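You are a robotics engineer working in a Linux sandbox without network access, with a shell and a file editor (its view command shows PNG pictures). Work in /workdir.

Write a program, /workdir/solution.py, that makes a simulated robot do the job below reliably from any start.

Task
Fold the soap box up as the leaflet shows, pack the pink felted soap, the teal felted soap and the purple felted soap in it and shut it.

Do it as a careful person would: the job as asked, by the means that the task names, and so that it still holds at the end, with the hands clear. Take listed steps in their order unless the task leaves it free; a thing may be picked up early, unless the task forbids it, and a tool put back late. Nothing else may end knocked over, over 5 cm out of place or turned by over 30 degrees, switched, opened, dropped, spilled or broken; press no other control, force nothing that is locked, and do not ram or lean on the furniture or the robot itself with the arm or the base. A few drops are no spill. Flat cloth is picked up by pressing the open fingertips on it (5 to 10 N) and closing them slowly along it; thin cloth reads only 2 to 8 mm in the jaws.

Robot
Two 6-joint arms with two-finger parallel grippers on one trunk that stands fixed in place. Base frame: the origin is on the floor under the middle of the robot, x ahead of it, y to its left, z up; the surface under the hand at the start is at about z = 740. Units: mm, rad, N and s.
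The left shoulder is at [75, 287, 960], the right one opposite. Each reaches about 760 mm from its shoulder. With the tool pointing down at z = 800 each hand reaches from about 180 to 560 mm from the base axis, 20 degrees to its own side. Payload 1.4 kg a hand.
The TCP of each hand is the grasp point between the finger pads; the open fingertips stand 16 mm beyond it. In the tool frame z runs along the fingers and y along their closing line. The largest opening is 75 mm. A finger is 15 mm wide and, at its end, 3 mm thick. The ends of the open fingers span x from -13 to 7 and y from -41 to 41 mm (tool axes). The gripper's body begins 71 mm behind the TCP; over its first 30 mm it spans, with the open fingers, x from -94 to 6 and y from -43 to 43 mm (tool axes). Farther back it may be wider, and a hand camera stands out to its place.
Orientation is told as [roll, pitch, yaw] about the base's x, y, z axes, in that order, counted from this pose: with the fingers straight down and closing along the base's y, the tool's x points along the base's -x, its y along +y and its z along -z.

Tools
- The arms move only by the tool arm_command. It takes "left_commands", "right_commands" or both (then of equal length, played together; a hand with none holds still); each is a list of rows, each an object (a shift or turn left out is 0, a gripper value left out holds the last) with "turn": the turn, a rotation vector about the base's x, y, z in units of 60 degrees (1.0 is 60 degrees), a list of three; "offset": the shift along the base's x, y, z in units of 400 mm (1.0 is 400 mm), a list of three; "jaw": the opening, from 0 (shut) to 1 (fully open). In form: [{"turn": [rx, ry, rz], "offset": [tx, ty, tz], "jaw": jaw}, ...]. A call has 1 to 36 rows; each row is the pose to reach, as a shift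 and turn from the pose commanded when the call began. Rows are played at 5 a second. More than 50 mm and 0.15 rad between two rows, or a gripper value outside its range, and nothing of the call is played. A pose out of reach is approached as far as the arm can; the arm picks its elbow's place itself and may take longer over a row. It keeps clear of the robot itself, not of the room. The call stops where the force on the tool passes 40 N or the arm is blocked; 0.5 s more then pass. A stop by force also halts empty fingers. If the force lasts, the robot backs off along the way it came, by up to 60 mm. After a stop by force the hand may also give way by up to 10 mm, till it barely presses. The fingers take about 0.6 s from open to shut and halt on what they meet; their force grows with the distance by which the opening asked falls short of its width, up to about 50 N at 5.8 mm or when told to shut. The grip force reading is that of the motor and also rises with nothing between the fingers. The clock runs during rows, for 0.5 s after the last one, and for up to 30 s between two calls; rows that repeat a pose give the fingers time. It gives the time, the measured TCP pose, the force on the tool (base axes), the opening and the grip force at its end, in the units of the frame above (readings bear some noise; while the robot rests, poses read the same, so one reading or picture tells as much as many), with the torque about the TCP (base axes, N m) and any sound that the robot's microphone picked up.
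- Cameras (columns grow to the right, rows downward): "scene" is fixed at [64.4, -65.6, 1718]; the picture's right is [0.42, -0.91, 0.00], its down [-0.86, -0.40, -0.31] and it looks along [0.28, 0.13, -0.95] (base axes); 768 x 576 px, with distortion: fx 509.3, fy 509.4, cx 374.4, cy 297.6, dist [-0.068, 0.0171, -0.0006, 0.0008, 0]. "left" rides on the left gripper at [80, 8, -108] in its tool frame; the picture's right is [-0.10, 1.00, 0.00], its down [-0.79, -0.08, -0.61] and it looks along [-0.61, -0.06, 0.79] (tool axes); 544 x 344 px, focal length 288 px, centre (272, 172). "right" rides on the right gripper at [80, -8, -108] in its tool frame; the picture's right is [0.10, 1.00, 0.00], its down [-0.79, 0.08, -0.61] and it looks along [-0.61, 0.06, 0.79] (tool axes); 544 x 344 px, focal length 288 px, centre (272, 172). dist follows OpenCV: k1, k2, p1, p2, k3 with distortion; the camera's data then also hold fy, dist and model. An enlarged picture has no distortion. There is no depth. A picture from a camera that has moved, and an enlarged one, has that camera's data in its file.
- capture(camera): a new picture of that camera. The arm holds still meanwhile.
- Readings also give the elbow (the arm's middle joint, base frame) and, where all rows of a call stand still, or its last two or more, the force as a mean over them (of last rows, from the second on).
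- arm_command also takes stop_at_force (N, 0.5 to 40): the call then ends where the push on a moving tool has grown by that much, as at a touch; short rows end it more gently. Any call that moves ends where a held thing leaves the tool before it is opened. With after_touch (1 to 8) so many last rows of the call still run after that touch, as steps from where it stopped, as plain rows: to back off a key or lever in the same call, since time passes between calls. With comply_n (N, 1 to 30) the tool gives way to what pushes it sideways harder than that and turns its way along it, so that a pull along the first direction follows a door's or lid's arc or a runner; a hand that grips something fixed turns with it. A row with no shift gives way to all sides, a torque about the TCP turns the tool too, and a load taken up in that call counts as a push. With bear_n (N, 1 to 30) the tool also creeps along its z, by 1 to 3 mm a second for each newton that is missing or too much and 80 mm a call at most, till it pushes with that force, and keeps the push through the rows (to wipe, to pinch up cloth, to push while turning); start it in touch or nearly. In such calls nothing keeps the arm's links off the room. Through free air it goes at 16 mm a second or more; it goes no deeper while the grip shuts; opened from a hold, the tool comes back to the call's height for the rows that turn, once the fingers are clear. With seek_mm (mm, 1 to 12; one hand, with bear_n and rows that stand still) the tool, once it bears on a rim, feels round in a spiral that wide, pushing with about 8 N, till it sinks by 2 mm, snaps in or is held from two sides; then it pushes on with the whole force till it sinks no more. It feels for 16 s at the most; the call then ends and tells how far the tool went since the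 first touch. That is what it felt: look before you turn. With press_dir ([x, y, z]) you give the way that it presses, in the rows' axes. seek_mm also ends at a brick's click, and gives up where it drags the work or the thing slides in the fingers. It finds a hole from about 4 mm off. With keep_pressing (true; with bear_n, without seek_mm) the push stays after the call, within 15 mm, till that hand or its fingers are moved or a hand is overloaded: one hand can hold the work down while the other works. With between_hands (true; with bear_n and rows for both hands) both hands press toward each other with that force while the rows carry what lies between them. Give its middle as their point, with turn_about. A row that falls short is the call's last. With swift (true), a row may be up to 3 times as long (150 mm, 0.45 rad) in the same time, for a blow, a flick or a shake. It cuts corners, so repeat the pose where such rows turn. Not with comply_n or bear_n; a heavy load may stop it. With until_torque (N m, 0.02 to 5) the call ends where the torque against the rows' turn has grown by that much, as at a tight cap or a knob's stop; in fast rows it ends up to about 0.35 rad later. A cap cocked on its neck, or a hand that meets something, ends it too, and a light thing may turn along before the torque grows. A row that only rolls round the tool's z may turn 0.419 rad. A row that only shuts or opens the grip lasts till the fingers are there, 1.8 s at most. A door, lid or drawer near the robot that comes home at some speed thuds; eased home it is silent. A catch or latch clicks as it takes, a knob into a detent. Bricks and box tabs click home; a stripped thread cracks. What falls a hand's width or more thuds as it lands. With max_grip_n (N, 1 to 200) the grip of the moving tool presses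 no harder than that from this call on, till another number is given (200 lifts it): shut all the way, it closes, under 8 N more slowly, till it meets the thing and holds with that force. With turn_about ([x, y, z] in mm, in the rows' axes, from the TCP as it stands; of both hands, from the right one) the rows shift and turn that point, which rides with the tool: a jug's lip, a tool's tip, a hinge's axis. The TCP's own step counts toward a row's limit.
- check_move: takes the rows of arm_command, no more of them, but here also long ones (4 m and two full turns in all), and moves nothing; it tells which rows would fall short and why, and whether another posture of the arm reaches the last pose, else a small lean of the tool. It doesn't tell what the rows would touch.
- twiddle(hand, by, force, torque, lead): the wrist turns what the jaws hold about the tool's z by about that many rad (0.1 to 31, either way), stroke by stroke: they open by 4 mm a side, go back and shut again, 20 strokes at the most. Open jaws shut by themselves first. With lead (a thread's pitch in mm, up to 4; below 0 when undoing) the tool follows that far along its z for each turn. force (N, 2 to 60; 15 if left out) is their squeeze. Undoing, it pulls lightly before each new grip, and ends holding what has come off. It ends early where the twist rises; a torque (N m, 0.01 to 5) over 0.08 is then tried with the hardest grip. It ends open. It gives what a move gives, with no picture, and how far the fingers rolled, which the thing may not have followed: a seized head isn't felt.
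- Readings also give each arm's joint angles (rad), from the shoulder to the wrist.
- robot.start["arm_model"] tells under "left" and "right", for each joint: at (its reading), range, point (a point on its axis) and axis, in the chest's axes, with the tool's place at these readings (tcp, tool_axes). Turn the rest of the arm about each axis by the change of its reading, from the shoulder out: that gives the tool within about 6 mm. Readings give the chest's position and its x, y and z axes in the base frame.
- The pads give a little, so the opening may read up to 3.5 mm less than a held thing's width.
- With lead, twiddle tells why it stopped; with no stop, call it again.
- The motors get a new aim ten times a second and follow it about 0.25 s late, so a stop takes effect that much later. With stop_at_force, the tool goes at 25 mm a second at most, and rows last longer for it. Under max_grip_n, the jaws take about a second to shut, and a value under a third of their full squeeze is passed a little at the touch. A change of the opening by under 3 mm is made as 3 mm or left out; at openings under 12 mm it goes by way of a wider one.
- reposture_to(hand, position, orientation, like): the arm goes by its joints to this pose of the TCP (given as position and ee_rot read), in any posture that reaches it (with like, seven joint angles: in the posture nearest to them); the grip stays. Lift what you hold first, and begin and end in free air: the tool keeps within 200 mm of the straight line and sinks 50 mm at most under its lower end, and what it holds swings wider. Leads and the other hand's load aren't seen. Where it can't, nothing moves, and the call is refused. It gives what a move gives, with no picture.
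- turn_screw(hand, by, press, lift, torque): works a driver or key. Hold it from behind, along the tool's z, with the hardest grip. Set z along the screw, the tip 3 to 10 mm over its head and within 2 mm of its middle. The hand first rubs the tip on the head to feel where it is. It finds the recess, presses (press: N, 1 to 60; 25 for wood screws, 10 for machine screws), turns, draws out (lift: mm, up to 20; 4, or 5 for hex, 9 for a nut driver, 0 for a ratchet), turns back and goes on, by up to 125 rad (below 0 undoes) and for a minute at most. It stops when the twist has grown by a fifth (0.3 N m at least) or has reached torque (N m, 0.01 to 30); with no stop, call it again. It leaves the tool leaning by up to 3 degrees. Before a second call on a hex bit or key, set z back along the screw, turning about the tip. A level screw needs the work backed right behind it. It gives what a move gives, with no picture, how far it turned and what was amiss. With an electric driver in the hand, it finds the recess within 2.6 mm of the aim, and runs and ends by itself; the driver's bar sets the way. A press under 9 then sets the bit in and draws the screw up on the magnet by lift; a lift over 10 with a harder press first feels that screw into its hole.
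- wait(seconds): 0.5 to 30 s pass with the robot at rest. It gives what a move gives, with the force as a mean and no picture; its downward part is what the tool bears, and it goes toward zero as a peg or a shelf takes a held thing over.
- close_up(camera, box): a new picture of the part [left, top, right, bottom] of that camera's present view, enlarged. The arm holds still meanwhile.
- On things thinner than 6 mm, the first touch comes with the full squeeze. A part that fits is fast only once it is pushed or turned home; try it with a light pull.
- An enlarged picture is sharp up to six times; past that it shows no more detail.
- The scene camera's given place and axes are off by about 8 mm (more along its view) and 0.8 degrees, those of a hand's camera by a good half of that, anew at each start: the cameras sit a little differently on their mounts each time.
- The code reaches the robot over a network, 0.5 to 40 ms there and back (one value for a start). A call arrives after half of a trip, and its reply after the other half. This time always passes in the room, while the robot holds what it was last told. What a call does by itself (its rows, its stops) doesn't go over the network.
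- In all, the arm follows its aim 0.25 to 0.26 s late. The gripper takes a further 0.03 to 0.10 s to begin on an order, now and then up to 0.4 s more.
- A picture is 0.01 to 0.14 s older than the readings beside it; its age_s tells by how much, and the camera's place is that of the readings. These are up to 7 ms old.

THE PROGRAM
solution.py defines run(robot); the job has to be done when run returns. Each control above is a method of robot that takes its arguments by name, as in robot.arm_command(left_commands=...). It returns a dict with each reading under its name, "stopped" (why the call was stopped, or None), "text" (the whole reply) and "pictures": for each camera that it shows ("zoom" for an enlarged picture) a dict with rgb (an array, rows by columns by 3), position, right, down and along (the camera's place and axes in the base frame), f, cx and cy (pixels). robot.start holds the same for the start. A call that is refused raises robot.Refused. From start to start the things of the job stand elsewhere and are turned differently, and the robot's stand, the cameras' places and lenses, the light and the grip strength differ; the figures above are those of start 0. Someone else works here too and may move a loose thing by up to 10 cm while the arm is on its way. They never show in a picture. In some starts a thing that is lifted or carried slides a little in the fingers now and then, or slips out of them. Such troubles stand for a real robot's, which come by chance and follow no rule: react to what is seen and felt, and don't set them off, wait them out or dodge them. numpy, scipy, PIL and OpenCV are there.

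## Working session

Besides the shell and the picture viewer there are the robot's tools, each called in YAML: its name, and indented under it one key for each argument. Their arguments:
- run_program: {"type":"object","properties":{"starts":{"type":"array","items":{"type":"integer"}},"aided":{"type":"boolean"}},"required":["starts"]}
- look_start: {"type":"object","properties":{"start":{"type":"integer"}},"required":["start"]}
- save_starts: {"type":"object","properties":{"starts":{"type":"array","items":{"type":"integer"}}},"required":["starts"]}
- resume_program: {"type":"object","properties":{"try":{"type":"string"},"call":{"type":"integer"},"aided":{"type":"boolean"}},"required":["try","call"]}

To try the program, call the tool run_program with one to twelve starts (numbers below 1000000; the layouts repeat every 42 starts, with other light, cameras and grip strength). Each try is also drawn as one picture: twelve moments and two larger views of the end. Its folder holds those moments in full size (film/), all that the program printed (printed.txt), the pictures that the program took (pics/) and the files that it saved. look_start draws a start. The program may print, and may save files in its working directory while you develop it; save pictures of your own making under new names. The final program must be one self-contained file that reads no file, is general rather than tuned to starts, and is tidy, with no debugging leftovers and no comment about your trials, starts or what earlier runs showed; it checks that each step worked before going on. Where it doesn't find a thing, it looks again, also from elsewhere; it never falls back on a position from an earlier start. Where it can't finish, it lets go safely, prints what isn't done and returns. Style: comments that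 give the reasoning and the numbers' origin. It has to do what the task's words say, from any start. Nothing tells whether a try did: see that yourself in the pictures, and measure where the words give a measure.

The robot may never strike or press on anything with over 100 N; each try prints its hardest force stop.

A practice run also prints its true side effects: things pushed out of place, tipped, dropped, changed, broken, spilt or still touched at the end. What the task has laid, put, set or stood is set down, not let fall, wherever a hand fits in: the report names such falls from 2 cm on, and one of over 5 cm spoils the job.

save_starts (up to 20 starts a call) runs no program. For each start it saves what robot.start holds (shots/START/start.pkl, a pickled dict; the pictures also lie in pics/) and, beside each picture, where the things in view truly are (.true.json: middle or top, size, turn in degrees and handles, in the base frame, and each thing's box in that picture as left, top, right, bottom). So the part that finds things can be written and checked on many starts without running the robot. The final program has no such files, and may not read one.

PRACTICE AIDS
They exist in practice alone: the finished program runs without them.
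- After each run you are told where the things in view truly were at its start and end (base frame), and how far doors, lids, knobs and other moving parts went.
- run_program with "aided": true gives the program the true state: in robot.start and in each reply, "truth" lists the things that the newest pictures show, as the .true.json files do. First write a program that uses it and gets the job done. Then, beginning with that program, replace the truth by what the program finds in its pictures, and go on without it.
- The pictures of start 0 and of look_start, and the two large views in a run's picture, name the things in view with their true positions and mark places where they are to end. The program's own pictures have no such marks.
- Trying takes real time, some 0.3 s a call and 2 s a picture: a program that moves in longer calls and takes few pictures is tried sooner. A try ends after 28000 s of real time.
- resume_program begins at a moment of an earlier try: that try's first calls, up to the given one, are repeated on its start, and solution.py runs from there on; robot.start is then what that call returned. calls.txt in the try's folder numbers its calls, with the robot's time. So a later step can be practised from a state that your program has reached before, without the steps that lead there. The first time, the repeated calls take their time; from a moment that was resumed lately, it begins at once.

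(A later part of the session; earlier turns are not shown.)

```bash
cd /workdir && cat dev.py g1.py
```

```text
from core import *
import core,pickle
np.set_printoptions(precision=1,suppress=True,linewidth=200)
from card import NAMES as _N
TN={'soap box '+v:k.replace('F',' front ear').replace('B',' back ear').replace('W',' wing') for k,v in _N.items()}
LOG=None
def log(*a):
    global LOG
    if LOG is None: LOG=open('log.txt','w')
    print(*[round(x,1) if isinstance(x,float) else x for x in a],file=LOG,flush=True)
class Spy:
    """logs odd texts, counts calls, keeps truth"""
    def __init__(s,r,n=0): s._r=r;s.n=n;s.start=r.start;s.T={};s.Refused=r.Refused;s.note(r.start)
    def note(s,d):
        s.new={t['name']:t for t in d.get('truth',[])};s.T.update(s.new)
    def __getattr__(s,k):
        def f(**kw):
            d=getattr(s._r,k)(**kw);s.n+=1
            if k in('capture','close_up'): s.note(d)
            else:
                x=[l[:260] for l in d['text'].split('\n') if not l.startswith(('left_','right_','chest','t:','stops so far','left joints allow','right joints allow'))]
                if x and k=='arm_command': log('  TEXT',s.n,x)
            return d
        return f
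short=lambda k:''.join(w[0] for w in k.split()).upper() if ' ' in k else k
_last={}
def truth(rig,tag='',cam='scene'):
    if cam: v=rig.overview() if cam=='scene' else rig.look(cam)
    T=rig.robot.T;b=T.get('soap box',{})
    a={TN[k]:t['now'] for k,t in T.items() if k in TN}
    log(rig.robot.n,tag,'(%d %d %d%s)'%(*b.get('centre',(0,0))[:2],b.get('yaw',0),' tilt %d'%b['tilt'] if b.get('tilt') else ''),' '.join(f'{short(k)}={a[k]}' for k in NAMES if abs(a.get(k,0)-_last.get(k,0))>.7));_last.update({k:v for k,v in a.items() if abs(v-_last.get(k,0))>.7})
    return a
def keep(rig,name):
    d={k:v for k,v in rig.__dict__.items() if k!='robot'};d['reading']={k:v for k,v in rig.reading.items() if k!='pictures'}
    pickle.dump((d,rig.robot.n),open(name+'.pkl','wb'));log('KEEP',name,'call',rig.robot.n)
def restore(robot,path):
    d,n=pickle.load(open('/workdir/runs/'+path+'.pkl','rb'));rig=Rig.__new__(Rig);rig.holder=None;rig.__dict__.update(d);rig.robot=Spy(robot,n);return rig
def overlay(box,view,name,s=2):
    im=cv2.resize(view.rgb.astype(np.uint8),None,fx=s,fy=s,interpolation=cv2.INTER_CUBIC)
    _,_,px,_,backed=visible_edges(box,view)
    for p,b in zip(px,backed): cv2.circle(im,tuple(int(round(x)) for x in (p+.5)*s-.5),1,(0,80,255) if b else (255,0,0),-1)
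    cv2.imwrite(name+'.jpg',im[...,::-1])
def boot(robot,dx=290):
    rig=Rig(Spy(robot));T=rig.robot.T['soap box'];rig.belief.put(Box(T['centre'][:2],T['yaw']))
    rig.fixtures=np.array([[T['centre'][0]+dx,y,z,20] for y in range(-100,500,30) for z in range(750,1050,30)],float)
    return rig
def calibrate(rig,h,n=3):
    box=rig.belief.box;rng=np.random.default_rng(2);ob=rig.obstacles(h);C=[]
    for i in range(600):
        el=rng.uniform(0,40);az=rng.uniform(0,360);ro=rng.uniform(0,360)
        R=aim([sin(el)*cos(az),sin(el)*sin(az),-cos(el)],vec(cos(ro),sin(ro),0));a=R@[-.61,0,.79]
        if a[2]>-.75: continue
        P=Pose(box.world([0,0,0])-a*300,R,at=(80,0,-108));q=P.joints(h)
        if joint_room(q)>.15 and rig.clearance(h,q,ob)>40: C.append((q,P))
    C.sort(key=lambda c:c[0][5]*SIDE[h]);C=[C[int(f*(len(C)-1))] for f in np.linspace(.03,.97,n)]
    for i,(q,P) in enumerate(C):
        rig.travel(h,P);v=rig.look(h)
        if i==0: rig.belief.learn_mount(v,finger_tips(v))
        rig.belief=rig.belief.fitted([v],reaches=(24,16,10,6,4,3,3));log(h,np.round(agreement(rig.belief.box,[v])),np.degrees(rig.belief.offsets(h)),rig.belief.box.xy)
_sv=[0];CHEAT=[True]
def see(rig,cams,ranges={},tag='',**kw):
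    vs=[rig.overview() if c=='scene' else rig.look(c) for c in cams];pri=rig.belief;_sv[0]+=1
    T={TN[k]:t['now'] for k,t in rig.robot.T.items() if k in TN}
    pickle.dump(([pack(v) for v in vs],pri,ranges,T,rig.robot.T.get('soap box'),{h:(rig.joints(h),rig.opening(h)) for h in HANDS}),open(f'v{_sv[0]:02d}.pkl','wb'))
    if CHEAT[0]:
        pri=pri.copy();pri.angles.update(T);ranges={k:v for k,v in ranges.items() if k not in T}
    rig.belief=pri.followed(vs,ranges,**kw)
    for v in vs: overlay(rig.belief.box,v,f'o{_sv[0]:02d}{v.camera[0]}_{tag}')
    truth(rig,tag,None);log('   seen',rig.belief.box.xy,rig.belief.box.yaw,{k:round(float(rig.belief.angles[k]),1) for k in ranges},np.round(agreement(rig.belief.box,vs)))
def pack(v):
    d={k:x for k,x in v.__dict__.items() if k not in('tan','light')};d['rgb']=cv2.imencode('.png',v.rgb.astype(np.uint8))[1];return d

def calib(rig):
    v=rig.overview();rig.belief=rig.belief.followed([v],{},30,4);log('scene',v.tan.shape,v.focal,np.round(agreement(rig.belief.box,[v])),rig.belief.state[27:])
    for h in HANDS: calibrate(rig,h);rig.travel(h,PARKED[h])
def leaflet25(rig):
    rig.fixtures=np.array([[*(vec(620,511,740)+(vec(661,99,740)-vec(620,511,740))*a+vec(64,6,295)*b),8] for a in np.linspace(0,1,22) for b in np.linspace(0,1,16)])
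def tips(rig,h,c):
    w=rig.opening(h);o=[]
    for k in(-1,1):
        x=rig.belief.box.local(rig.pose(h,(0,k*c.flip*w/2,TIP)).x)-c.origin;o+=[-x@c.out,x[2]]
    return np.array(o+[w,rig.reading[h+'_gripper_force']])
def parts(hand,pose,ob=None,w=50):
    q=pose.joints(hand)
    if q is None or joint_room(q)<-1: return None
    l=pose.command(hand);s=arm_spheres(hand,q,w)
    return np.degrees(q).round().astype(int).tolist(),round(float(joint_room(q)),2),round(float(joint_room(l)),2),round(body_room(arm_spheres(hand,l,w))),round((s[:-8,2]-s[:-8,3]).min()-TABLE),None if ob is None else round(gap(s[:-8],ob))
def offline(path):
    global LOG
    import sys;LOG=sys.stdout;return restore(type('R',(),{'start':{},'Refused':0}),path)
import sys,time;sys.path.insert(0,'/workdir')
from dev import *
def choose(rig,name,alongs,keys,leans=(0,20,-20)):
    box=rig.belief.box;ob=np.vstack([rig.fixtures,card_spheres(box,[n for n in NAMES if name not in lineage(n)])]);best=(-1e9,)
    for h,al,fl,le in itertools.product(HANDS,alongs,(1,-1),leans):
        c=Hinge(name,al,fl,le);e=ease(h,keys(c,box)+[c.pose(box,30,110,-3,75)],ob)[0]
        sc=min(e,20)-abs(le)/4-abs(al-alongs[0])/15+e/100+(fl>0)
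        if sc>best[0]: best=(sc,h,c,e)
    log('choose',name,best[1],best[2].origin,best[2].flip,best[2].lean,best[3]);return best[1:3]
def hover(rig,h,c,rng={},tag=''):
    rig.travel(h,c.pose(rig.belief.box,30,110,-3,75));rig.grip(h,75,rows=1) if rig.opening(h)<70 else 0;see(rig,['scene',h],rng,tag)
def leave(rig,h,c,w):
    rig.grip(h,w,rows=3);p=rig.pose(h);rig.move(h,p,speed=15);rig.move(h,p.shifted(-p.R[:,2]*30+EZ*25))
def prise(rig,h,c,F=16,L=2,r=35):
    B=rig.belief.box;e=c.width*cos(B.angles[c.name]);w=e+17
    rig.move(h,c.pose(B,10,9,-3,w),speed=10,jaw=w,max_grip_n=200);rig.settle(h)
    rig.move(h,c.pose(B,10,1.5,-3,w,0,.15),c.pose(B,10,1.5,-3,w,4,.15),speed=4)
    w=e+5;rig.grip(h,w,rows=2);log(' near',tips(rig,h,c));rig.move(h,c.pose(B,4,1.5,-3,w,4,.15),c.pose(B,4,1.5,-3,w,F,.15,L),speed=5);log(' pressed',tips(rig,h,c))
    w=e-1;rig.grip(h,w,rows=3);log(' clamp',w,tips(rig,h,c))
    ok=rig.move(h,c.pose(B,2,1.5,r,w+3,F,0,L),rate=2,speed=8);log(' rolled',tips(rig,h,c))
    if ok: rig.robot.wait(seconds=3);rig.move(h,c.pose(B,2,1.5,r-15,w+3,F/3),c.pose(B,2,3,r-15,w+3),rate=5)
    leave(rig,h,c,w+14)
def pinch(rig,h,c,r=32):
    B=rig.belief.box;w=c.width*cos(B.angles[c.name])+18
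    rig.move(h,c.pose(B,10,9,-5,w),speed=10,jaw=w,max_grip_n=200);rig.settle(h)
    rig.move(h,c.pose(B,9,3,-5,w,2),speed=4)
    rig.grip(h,0,rows=5);log(' pinch',tips(rig,h,c))
    ok=rig.opening(h)<8;z=np.clip(tips(rig,h,c)[1],4,40)
    arc=lambda t,f:c.pose(B,z*sin(t)+1.4*cos(t),z*cos(t),t,2.5,f)
    if ok: ok=rig.move(h,*[arc(t,2.5) for t in np.linspace(0,r,4)],speed=8);log(' over',tips(rig,h,c));rig.robot.wait(seconds=4)
    if ok: rig.move(h,arc(r/2,2),arc(0,1),rate=6)
    leave(rig,h,c,56)
def squeeze(rig,h,c,goal,r=32,F=16,L=4):
    B=rig.belief.box;a0=B.angles[c.name];W=c.width;X=min(W+8,65-W*cos(a0));log(' X',X)
    rig.move(h,c.pose(B,X,W+15,4,75),speed=15,jaw=75,max_grip_n=200);rig.move(h,c.pose(B,X,9,4,75),speed=10);rig.settle(h)
    rig.move(h,c.pose(B,X,1.5,4,75),c.pose(B,X,1.5,4,75,4),c.pose(B,X,1.5,4,75,F),speed=4);log(' pressed',tips(rig,h,c))
    ok=rig.move(h,c.pose(B,X,1.5,r,75,F,0,L),rate=3);log(' rolled',tips(rig,h,c))
    g=180-goal;w=75
    for k in range(5):
        s0,z0,s,z=tips(rig,h,c)[:4];th=180-np.degrees(np.arctan2(z-z0+1.35,s)-1.35/np.hypot(s,z));log('  at',w,th,tips(rig,h,c))
        if not ok or th>goal-2: break
        end=max(min(s0*sin(g)/sin(g+r)-2,w-3.1),w-25)
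        if end<10: break
        ws=np.linspace(w,end,int((w-end)/3.05)+1);w=end
        ok=rig.follow(h,[c.pose(B,X,1.5,r,x+2,F,0,L) for x in np.r_[ws[1:],end,end]],np.r_[ws[0],ws[1:],end])
    if ok:
        rig.robot.wait(seconds=7);truth(rig,'',h)
        ws=np.linspace(w,75,9)[1:];rig.follow(h,[c.pose(B,X,1.5,r,w,F/2) for w in ws],ws);rig.move(h,c.pose(B,X,3,15,75))
    leave(rig,h,c,75)
def fold(rig,name,alongs,goal=87):
    last=None;extra=0
    for k in range(10):
        a0=rig.belief.box.angles[name]
        if a0>goal-4: return
        if a0<25: op,keys=prise,lambda c,b:[c.pose(b,10,1,-3,64,16,.15,2),c.pose(b,2,1,35,50,16,0,2)]
        elif a0<55: op,keys=pinch,lambda c,b:[c.pose(b,10,2,-3,64,10),c.pose(b,3,6,30,0)]
        else: op,keys=lambda *a:squeeze(*a,148),lambda c,b:[c.pose(b,48,2,4,75,14),c.pose(b,48,2,32,75,14)]
        h,c=choose(rig,name,alongs,keys)
        if (h,c.flip,c.lean,*c.origin)!=last: rig.travel(OTHER[h],PARKED[OTHER[h]]);hover(rig,h,c)
        last=(h,c.flip,c.lean,*c.origin)
        op(rig,h,c);hover(rig,h,c,{name:(0,120)},'after')
def ear(rig,name,lo,hi):
    goal=(lo+hi)/2/.6;angs=lambda a,b:np.linspace(a,b,int(abs(b-a)/5)+2)
    for k in range(4):
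        box=rig.belief.box;a0=box.angles[name]
        if a0>lo: return
        ob=np.vstack([rig.fixtures,card_spheres(box)]);best=(-1e9,)
        for h,fl,le in itertools.product(HANDS,(1,-1),(10,15,20,25)):
            c=Corner(name,fl,le,62);ps=[c.pose(box,a,1.5,16)[0] for a in(-12,60,goal)]+[c.pose(box,-12,110)[0]]
            good=(ps[1].R[:,0]@box.R@c.way(150))>0
            e=ease(h,ps,ob)[0];sc=min(e,12)+20*good-abs(le-15)/4+e/100
            if sc>best[0]: best=(sc,h,c,e,good)
        _,h,c,e,good=best;log('choose',name,h,c.flip,c.lean,e,good,'top', c.pose(box,60)[0].R[:,2]@box.R@c.way(150))
        rig.travel(OTHER[h],PARKED[OTHER[h]]);s=a0-14
        rig.travel(h,c.pose(box,s,110)[0]);rig.grip(h,75,rows=1);see(rig,['scene',h]);B=rig.belief.box
        P,w=c.pose(B,s,55);rig.move(h,P,speed=20,jaw=w);rig.move(h,c.pose(B,s,9)[0]);rig.settle(h)
        rig.move(h,c.pose(B,s)[0],c.pose(B,s,1.5,4)[0],c.pose(B,s,1.5,16)[0],speed=4)
        def go(a,b,F):
            ps,ws=zip(*[c.pose(B,x,1.5,F) for x in angs(a,b)]);ok=rig.follow(h,ps+ps[-1:],ws[:1]+ws);P,w=c.pose(B,b,1.5,F);p=rig.pose(h,P.at)
            log('  swept',b,(p.x-P.x)@B.R,np.degrees(rotvec(p.R@P.R.T)),w,rig.opening(h));return ok
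        ok=go(s,60,16);truth(rig,'',h);ok=ok and go(60,goal,16)
        if ok: rig.robot.wait(seconds=7);truth(rig,'',h);ok=go(goal,.6*goal-15,12)
        p=rig.pose(h);rig.move(h,p,p.shifted(-p.R[:,2]*65),speed=15);rig.grip(h,75,rows=1)
        rig.travel(h,c.pose(B,60,120)[0]);see(rig,['scene',h],{name:(0,120)},'after');goal+=10
def tip_pose(c,box,s,z,roll,w,k,fs=0,fz=0):
    "fingertip k (-1 inner, 1 outer) at s inward, z up"
    R=box.R@turn(c.axis,roll)@turn(c.out,c.lean)@aim(-EZ,c.out*c.flip)
    return Pose(box.world(c.origin-c.out*s+EZ*z),R,vec(-7*np.sign(round(R[2,0],1)),k*c.flip*w/2,TIP),EZ*fz-box.R@c.out*fs)
def pressers(box,spots,tilts,aways):
    for spot,tilt,away,az in itertools.product(spots,tilts,aways,range(0,360,30)):
        R=box.R@aim(-EZ*cos(tilt)-vec(cos(away),sin(away),0)*sin(tilt),vec(cos(az),sin(az),0))
        yield Pose(box.world([*spot,1.5]),R,vec(-7*np.sign(round(R[2,0],1)),0,TIP),-EZ*18)
def team(rig,h,options,holds):
    "options: list of (thing, poses, opening)"
    box=rig.belief.box;card=card_spheres(box);ob=np.vstack([rig.fixtures,card]);g=OTHER[h];H=[];W=[]
    for P in holds:
        e,s=ease(g,[P,P.shifted(EZ*50)],ob,0)
        if e>0: H.append((min(e,gap(s,card)+3),P,s))
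    for o,ps,w in options:
        e,s=ease(h,ps,rig.fixtures,w)
        if e>0: W.append((e,o,s))
    H.sort(key=lambda x:-x[0]);best=max(((min(a[0],b[0],gap(a[2],b[2])-10,12)-abs(a[1].lean)/5+b[0]/100,a[1],b[1]) for a in W for b in H[:60]),key=lambda x:x[0])
    log('team',len(W),len(H),best[0],best[1].flip,best[1].lean,best[1].origin,box.local(best[2].x),best[2].R[:,2]@box.R,best[2].R[:,0]@box.R);return best[1:]
def hold(rig,g,P):
    rig.travel(g,P.shifted(EZ*50));rig.grip(g,0,rows=1);rig.move(g,P.shifted(EZ*8));rig.settle(g)
    rig.move(g,P.pushing((0,0,0)),P.pushing(-EZ*4),P,speed=5);rig.holder=g
def unhold(rig,g):
    rig.holder=None;p=rig.pose(g);rig.move(g,p,p.shifted(EZ*25-p.R[:,2]*40),speed=15)
def where(rig,h,c,k):
    x=rig.belief.box.local(rig.pose(h,(0,k*c.flip*rig.opening(h)/2,TIP)).x)-c.origin;return vec(-x@c.out,x[2],rig.opening(h))
def dirn(a): return vec(-cos(a),sin(a))
```

```bash
cd /workdir && cat g2.py g3.py
```

```text
import sys;sys.path.insert(0,'/workdir')
from g1 import *
def chain_pose(c,B,back,lid,roll,ell,f=0):
    x=vec(0,1.35)+47*dirn(back)+163.5*dirn(back+lid)+ell*dirn(90+roll)
    return tip_pose(c,B,*x,roll,0,0,*(dirn(back+lid+90)*f))
def lid_path(c,B,ell,n=30):
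    return [chain_pose(c,B,b,l,r,ell,np.interp(b,[0,20],[0,1.2])) for b,l,r in np.linspace((0,0,0),(90,22,15),n)]
def back_up(rig):
    box=rig.belief.box;opts=[]
    for fl,le in itertools.product((1,-1),(0,15,-15)):
        c=Hinge('back',0,fl,le);opts.append((c,lid_path(c,box,10,6)+[chain_pose(c,box,0,0,45,10)],30))
    c,P=team(rig,'left',opts,pressers(box,[(0,-15),(-30,-15),(30,-15)],(20,30),(240,270,300)));h='left'
    cf=Hinge('flap',0,c.flip,c.lean)
    hover(rig,h,cf);B=rig.belief.box
    hold(rig,'right',Pose(B.world(box.local(P.x)),B.R@box.R.T@P.R,P.at,P.force))
    w=cf.width*cos(B.angles['flap'])+18
    rig.move(h,cf.pose(B,10,9,-5,w),speed=10,jaw=w,max_grip_n=200);rig.settle(h)
    rig.move(h,cf.pose(B,9,3,-5,w,2),speed=4);rig.grip(h,0,rows=5);log(' pinch',tips(rig,h,cf));truth(rig,'',h)
    ell=np.clip(tips(rig,h,cf)[1]-1,0,30);ps=lid_path(c,B,ell)
    ok=rig.move(h,*ps[:15],speed=20);truth(rig);ok=ok and rig.move(h,*ps[15:],speed=20);log(' top',where(rig,h,c,0));rig.robot.wait(seconds=3);truth(rig);keep(rig,'up')
    ok=ok and rig.move(h,*[p.pushing(-p.force*.3) for p in ps[::-1]],speed=20);truth(rig,'down',h)
    arc=lambda t,f:cf.pose(B,ell*sin(t)+1.4*cos(t),1+ell*cos(t),t,2.5,f)
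    ok=ok and rig.move(h,*[arc(t,2.5) for t in np.linspace(0,40,5)],speed=8);rig.robot.wait(seconds=4);truth(rig,'rolled',h)
    if ok: rig.move(h,arc(20,2),arc(0,1),rate=6)
    leave(rig,h,cf,60);unhold(rig,'right');rig.travel('right',PARKED['right']);hover(rig,h,cf,tag='laid')
class Twist:
    lean=0
    def __init__(s,name,flip,r=40,depth=14):
        par,pt,ax,ol=PANELS[name];ol=np.array(ol);s.name,s.flip,s.parent=name,flip,par
        s.out=np.cross(EZ,vec(*ax,0));s.up=abs(vec(*ax,0))*np.sign(ol.mean(0)@np.abs(ax))
        line=vec(*pt,0)+s.out*r+s.up*np.arange(0,340,.5)[:,None]
        s.origin=line[inside(ol,line[:,:2])][-1]-s.up*depth+EZ*CARD/2
    def pose(s,box,a,lift=0,extra={}):
        R,t=box.changed({s.name:a}|extra).placed()[s.name]
        return Pose(R@(s.origin+s.up*lift)+t,R@aim(-s.up,EZ*s.flip))
def twist(rig,name,top,h='left',holds=None):
    box=rig.belief.box;a0=box.angles[name];g=OTHER[h]
    opts=[(c,[c.pose(box,a) for a in np.linspace(a0,top,6)]+[c.pose(box,a0,60)],30) for c in (Twist(name,1),Twist(name,-1))]
    if rig.holder is None: c,P=team(rig,h,opts,holds)
    else:
        ob=rig.obstacles(h,['base']);es=[ease(h,o[1],ob,30)[0] for o in opts];c=opts[int(np.argmax(es))][0];log('ease',es)
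    rig.travel(h,c.pose(box,a0,90));rig.grip(h,75,rows=1);see(rig,['scene',h]);B=rig.belief.box
    if rig.holder is None: hold(rig,g,Pose(B.world(box.local(P.x)),B.R@box.R.T@P.R,P.at,P.force))
    a0=B.angles[name]
    rig.move(h,c.pose(B,a0,35),speed=20,jaw=36,max_grip_n=200);rig.move(h,c.pose(B,a0));rig.settle(h,1.5)
    rig.grip(h,0,rows=4);log(' pinch',rig.opening(h));truth(rig,'',h)
    arc=lambda a,b:[c.pose(B,x) for x in np.linspace(a,b,int(abs(b-a)/6)+2)[1:]]
    ok=rig.follow(h,arc(a0,top));P=rig.goal[h];p=rig.pose(h);log(' turned',ok,(p.x-P.x)@B.R,np.degrees(rotvec(p.R@P.R.T))@B.R,rig.opening(h));rig.robot.wait(seconds=6);truth(rig,'',h)
    if ok: ok=rig.follow(h,arc(top,.63*top-6))
    rig.grip(h,24);p=rig.pose(h);rig.move(h,p,p.shifted(-p.R[:,2]*70),speed=20,jaw=50);truth(rig,'done',h);unhold(rig,g);rig.travel(g,PARKED[g])
def flatten(rig,h,c,goal,r=32,F=16,L=3):
    B=rig.belief.box;a0=B.angles[c.name];W=c.width;X=min(W+8,65-W*cos(a0));log(' X',X)
    rig.move(h,c.pose(B,X,W+15,4,75),speed=15,jaw=75,max_grip_n=200);rig.move(h,c.pose(B,X,9,4,75),speed=10);rig.settle(h)
    rig.move(h,c.pose(B,X,1.5,4,75),c.pose(B,X,1.5,4,75,4),c.pose(B,X,1.5,4,75,F),speed=4);log(' pressed',tips(rig,h,c))
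    ok=rig.move(h,c.pose(B,X,1.5,r,75,F,0,L),rate=3);log(' rolled',tips(rig,h,c))
    w=X*sin(42)/sin(42+r)-2;ws=np.linspace(75,w,int((75-w)/3.05)+1)
    ok=ok and rig.follow(h,[c.pose(B,X,1.5,r,x+2,F,np.interp(x,[w,60],[.3,0]),L) for x in np.r_[ws[1:],w,w]],np.r_[ws,w]);log(' closed',tips(rig,h,c));truth(rig,'',h)
    rho=np.hypot(X-w*cos(r),w*sin(r));e=np.degrees(np.arcsin(rho*sin(180-goal)/w))
    if ok: ok=rig.move(h,c.pose(B,rho*cos(180-goal)+w*cos(e),1.5,e,w,F+2,.65),rate=2);log(' flat',tips(rig,h,c))
    if ok:
        rig.robot.wait(seconds=8);truth(rig,'',h);rig.move(h,c.pose(B,X+3,1.5,r,w,F,.3),rate=3)
        ws=np.linspace(w,75,9)[1:];rig.follow(h,[c.pose(B,X+3,1.5,r,w,F/2) for w in ws],ws);rig.move(h,c.pose(B,X+3,3,15,75))
    leave(rig,h,c,75)

def crease(rig,name,alongs,r=45):
    last=None
    for k in range(6):
        a0=rig.belief.box.angles[name]
        if a0>60: return
        if a0<22: op,keys=prise,lambda c,b:[c.pose(b,10,1,-3,54,16,.15,2),c.pose(b,2,1,35,40,16,0,2)]
        else: op,keys=lambda *a:pinch(*a,r),lambda c,b:[c.pose(b,10,2,-3,54,10),c.pose(b,8,8,r,0)]
        h,c=choose(rig,name,alongs,keys,(0,20,-20,35,-35))
        if (h,c.flip,c.lean,*c.origin)!=last: rig.travel(OTHER[h],PARKED[OTHER[h]]);hover(rig,h,c)
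        last=(h,c.flip,c.lean,*c.origin)
        op(rig,h,c);hover(rig,h,c,{name:(0,120)},'after')
def flat(rig,name,alongs,goal):
    h,c=choose(rig,name,alongs,lambda c,b:[c.pose(b,45,2,4,75,14),c.pose(b,45,2,32,75,14)],(0,20,-20,35,-35))
    hover(rig,h,c);flatten(rig,h,c,goal);hover(rig,h,c,{name:(0,120)},'flat')
import sys;sys.path.insert(0,'/workdir')
from g2 import *
SEATS=[(0,-33,0),(34,36,90),(-34,36,90)]
def soap_pose(xy,yaw,z,fl,le,ro=0):
    return Pose([*xy,z],turn(EZ,yaw)@turn(EX,ro)@turn(EY,le)@aim(-EZ,EY*fl),(0,0,10))
def plan_pack(rig,xy,yaw,seat,h='right'):
    B=rig.belief.box;ob=np.vstack([rig.fixtures,card_spheres(B)]);best=(-1e9,)
    for fl,le,ro in itertools.product((1,-1),(0,15,-15,30,-30,40,-40),(0,8,-8)):
        P=soap_pose(xy,yaw,755,fl,le,ro);e=ease(h,[P,P.shifted(EZ*50)],ob,62)[0]
        if e<0: continue
        for t,ro2 in itertools.product((0,180),(0,8,-8)):
            Q=soap_pose(B.world([*seat[:2],0])[:2],B.yaw+seat[2]+t,754.5,fl,le,ro2);f=ease(h,[Q,Q.shifted(EZ*60)],ob,56)[0]
            sc=min(e,f,12)-abs(le)/6-abs(ro)/2-abs(ro2)/2
            if sc>best[0]: best=(sc,P,Q,(fl,le,ro,t,ro2,e,f))
    log('plan',best[0],best[-1]);return best
def pack1(rig,name,seat,h='right'):
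    T=rig.robot.T[name+' felted soap'];best=plan_pack(rig,np.array(T['centre'][:2])+[5,0],T['yaw'],seat)
    if best[0]<-10: return False
    _,P,Q,_=best
    rig.travel(h,P.shifted(EZ*60));rig.move(h,P.shifted(EZ*20),jaw=66);rig.settle(h,1.5);rig.move(h,P);rig.grip(h,0,20,rows=6);log('grip',rig.opening(h),rig.reading[h+'_gripper_force'])
    rig.move(h,P.shifted(EZ*70));rig.travel(h,Q.shifted(EZ*75));rig.move(h,Q.shifted(EZ*8));rig.settle(h,1.5);rig.move(h,Q);rig.grip(h,57);rig.move(h,Q.shifted(EZ*70));rig.overview()
    log(name,rig.belief.box.local(rig.robot.T[name+' felted soap']['centre']));return True
def pull(rig,name,by,h='right',F=6):
    T=rig.robot.T[name+' felted soap'];x=vec(*T['centre'][:2],767)+[5,0,0];d=turn(EZ,T['yaw'])@EY;d*=np.sign(d@(x-shoulder(h)));best=(-1e9,)
    for tilt,fl in itertools.product((20,30,40,50),(1,-1)):
        R=aim(d*sin(tilt)-EZ*cos(tilt),np.cross(EZ,d)*fl);P=Pose(x+EZ,R,(-7*np.sign(R[2,0]),0,TIP),-EZ*F)
        e=ease(h,[P,P.shifted(EZ*30),P.shifted(-d*by,P.force)],rig.fixtures,30)[0]
        if min(e,10)-tilt/10>best[0]: best=(min(e,10)-tilt/10,P,tilt)
    P=best[1];log('pull',best[0],best[2]);rig.travel(h,P.shifted(EZ*30));rig.move(h,P.shifted(EZ*6),jaw=30,max_grip_n=200);rig.settle(h,1.5)
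    rig.move(h,P.pushing((0,0,0)),P,speed=4);log(rig.pose(h).x);f=-EZ*F-d*F*.4
    rig.move(h,P.shifted(-d*10,f),P.shifted(-d*by,f),speed=8);log(rig.pose(h).x);p=rig.pose(h);rig.move(h,p,p.shifted(EZ*40));rig.travel(h,PARKED[h]);rig.robot.capture(camera='scene');log(rig.robot.T[name+' felted soap']['centre'],rig.robot.T.get('soap tray'))
def raise_path(c,B,ell,flap,end=55,n=16,to=103):
    return [chain_pose(c,B,a,a/8,a*9/8+np.interp(a,[0,20],[flap,to+3])-90,ell,np.interp(a,[0,20],[0,.8])) for a in np.linspace(0,end,n)]
def push_pose(c,B,al,f=0,deep=0):
    b=min(al,90);x=vec(0,1.35)+47*dirn(b)+140*dirn(al)+(2.5-deep)*dirn(al-90)
    c.lean=np.interp(al,[30,90,180],[-42,-28,-8])
    return tip_pose(c,B,*x,-np.interp(al,[30,90,180],[58,40,10]),0,0,*(dirn(al+90)*f))
def reraise(rig,to=103):
    box=rig.belief.box;opts=[];h='left';a0=box.angles['flap']
    for fl,le in itertools.product((1,-1),(0,15,-15)):
        c=Hinge('back',0,fl,le);opts.append((c,raise_path(c,box,14,a0,n=5),30))
    c,P=team(rig,'left',opts,[p.shifted(EZ*23,p.force*.6) for p in pressers(box,[(-15,-30),(15,-30)],(25,35),(240,270,300))])
    cf=Hinge('flap',0,c.flip,c.lean);hover(rig,h,cf);B=rig.belief.box
    hold(rig,'right',Pose(B.world(box.local(P.x)),B.R@box.R.T@P.R,P.at,P.force))
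    ps=raise_path(c,B,14,a0,to=to);p=ps[0]
    rig.move(h,p.shifted(-p.R[:,2]*45),jaw=36,max_grip_n=200);rig.move(h,p);rig.settle(h,1.5);rig.grip(h,0,rows=4);log(' pinch',rig.opening(h));truth(rig,'',h)
    rig.move(h,*ps,speed=20);rig.robot.wait(seconds=3);truth(rig,'raised');rig.move(h,ps[-5].pushing((0,0,0)),speed=20)
    rig.grip(h,40);p=rig.pose(h);rig.move(h,p,p.shifted(-p.R[:,2]*50),speed=20);truth(rig,'let go')
def shut(rig):
    h='left';B=rig.belief.box;a0=B.angles['back']+B.angles['lid'];best=(-1e9,)
    for fl,le in itertools.product((1,-1),(0,)):
        c=Hinge('back',0,fl,le);e=ease(h,[push_pose(c,B,a,1.5) for a in np.linspace(a0-10,180,10)],rig.fixtures,0)[0]
        if min(e,15)-abs(le)/4>best[0]: best=(min(e,15)-abs(le)/4,c)
    c=best[1];log('shut',best[0],c.flip,c.lean,a0);a0=max(a0-8,1)+8;P=push_pose(c,B,a0-8)
    rig.grip(h,0);rig.travel(h,P.shifted(-P.R[:,2]*30));rig.move(h,P,jaw=0,max_grip_n=200)
    go=lambda a,b,f=1.2:rig.move(h,*[push_pose(c,B,x,f) for x in np.linspace(a,b,int(abs(b-a)/5)+2)[1:]],speed=15)
    go(a0-8,90);truth(rig,'90');go(90,115);truth(rig,'115');keep(rig,'115')
    for a,b in((115,135),(135,155),(155,165),(165,172),(172,180)):
        ok=go(a,b);t=truth(rig,b)
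        if not ok or t['lid']<b-90-25: log('jam');return
    for F in(5,10,18):
        rig.move(h,push_pose(c,B,180,F),speed=4);truth(rig,F)
    keep(rig,'pressed');p=rig.pose(h);rig.move(h,p,p.shifted(EZ*60),speed=10);rig.travel(h,PARKED[h]);truth(rig,'end')
def wing_pose(B,name,fl,al,gam,wing=88,lift=0,f=0):
    b=min(al*.88,90);R,t=B.changed({'back':b,'lid':al-b,name:wing}).placed()[name];o=EX*np.sign(PANELS[name][1][0]);z=-o*cos(gam)-EY*sin(gam)
    return Pose(R@(o*(82+17)+EY*248+EZ*CARD/2-z*lift)+t,R@aim(z,EZ*fl),force=B.R@vec(0,-sin(al),cos(al))*f)
def wing_path(B,name,fl,g0,g1,end=125,n=25):
    a0=B.angles['back']+B.angles['lid']
    return [wing_pose(B,name,fl,a,g,f=np.interp(a-a0,[0,20],[0,1.2])) for a,g in np.linspace((a0,g0),(end,g1),n)]
def by_wing(rig,name,fl,g0,g1,end):
    h='left';B=rig.belief.box;ps=wing_path(B,name,fl,g0,g1,end);a0=B.angles['back']+B.angles['lid'];log('ease',ease(h,ps,rig.obstacles(h,['base']),20)[0])
    W=lambda lift:wing_pose(B,name,fl,a0,g0,B.angles[name],lift)
    rig.travel(h,W(50));rig.move(h,W(30),jaw=36,max_grip_n=200);rig.move(h,W(0));rig.settle(h,1.5);rig.grip(h,0,20,rows=6);log(' pinch',rig.opening(h));truth(rig,'',h)
    rig.move(h,*ps[:13],speed=20);truth(rig,'half');rig.move(h,*ps[13:],speed=20);rig.robot.wait(seconds=7);truth(rig,'raised')
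    rig.move(h,*[p.pushing(0*p.force) for p in ps[-2:-11:-1]],speed=20);truth(rig,'back')
    rig.grip(h,30);p=rig.pose(h);rig.move(h,p,p.shifted(-p.R[:,2]*60),speed=20);truth(rig,'let go')
```

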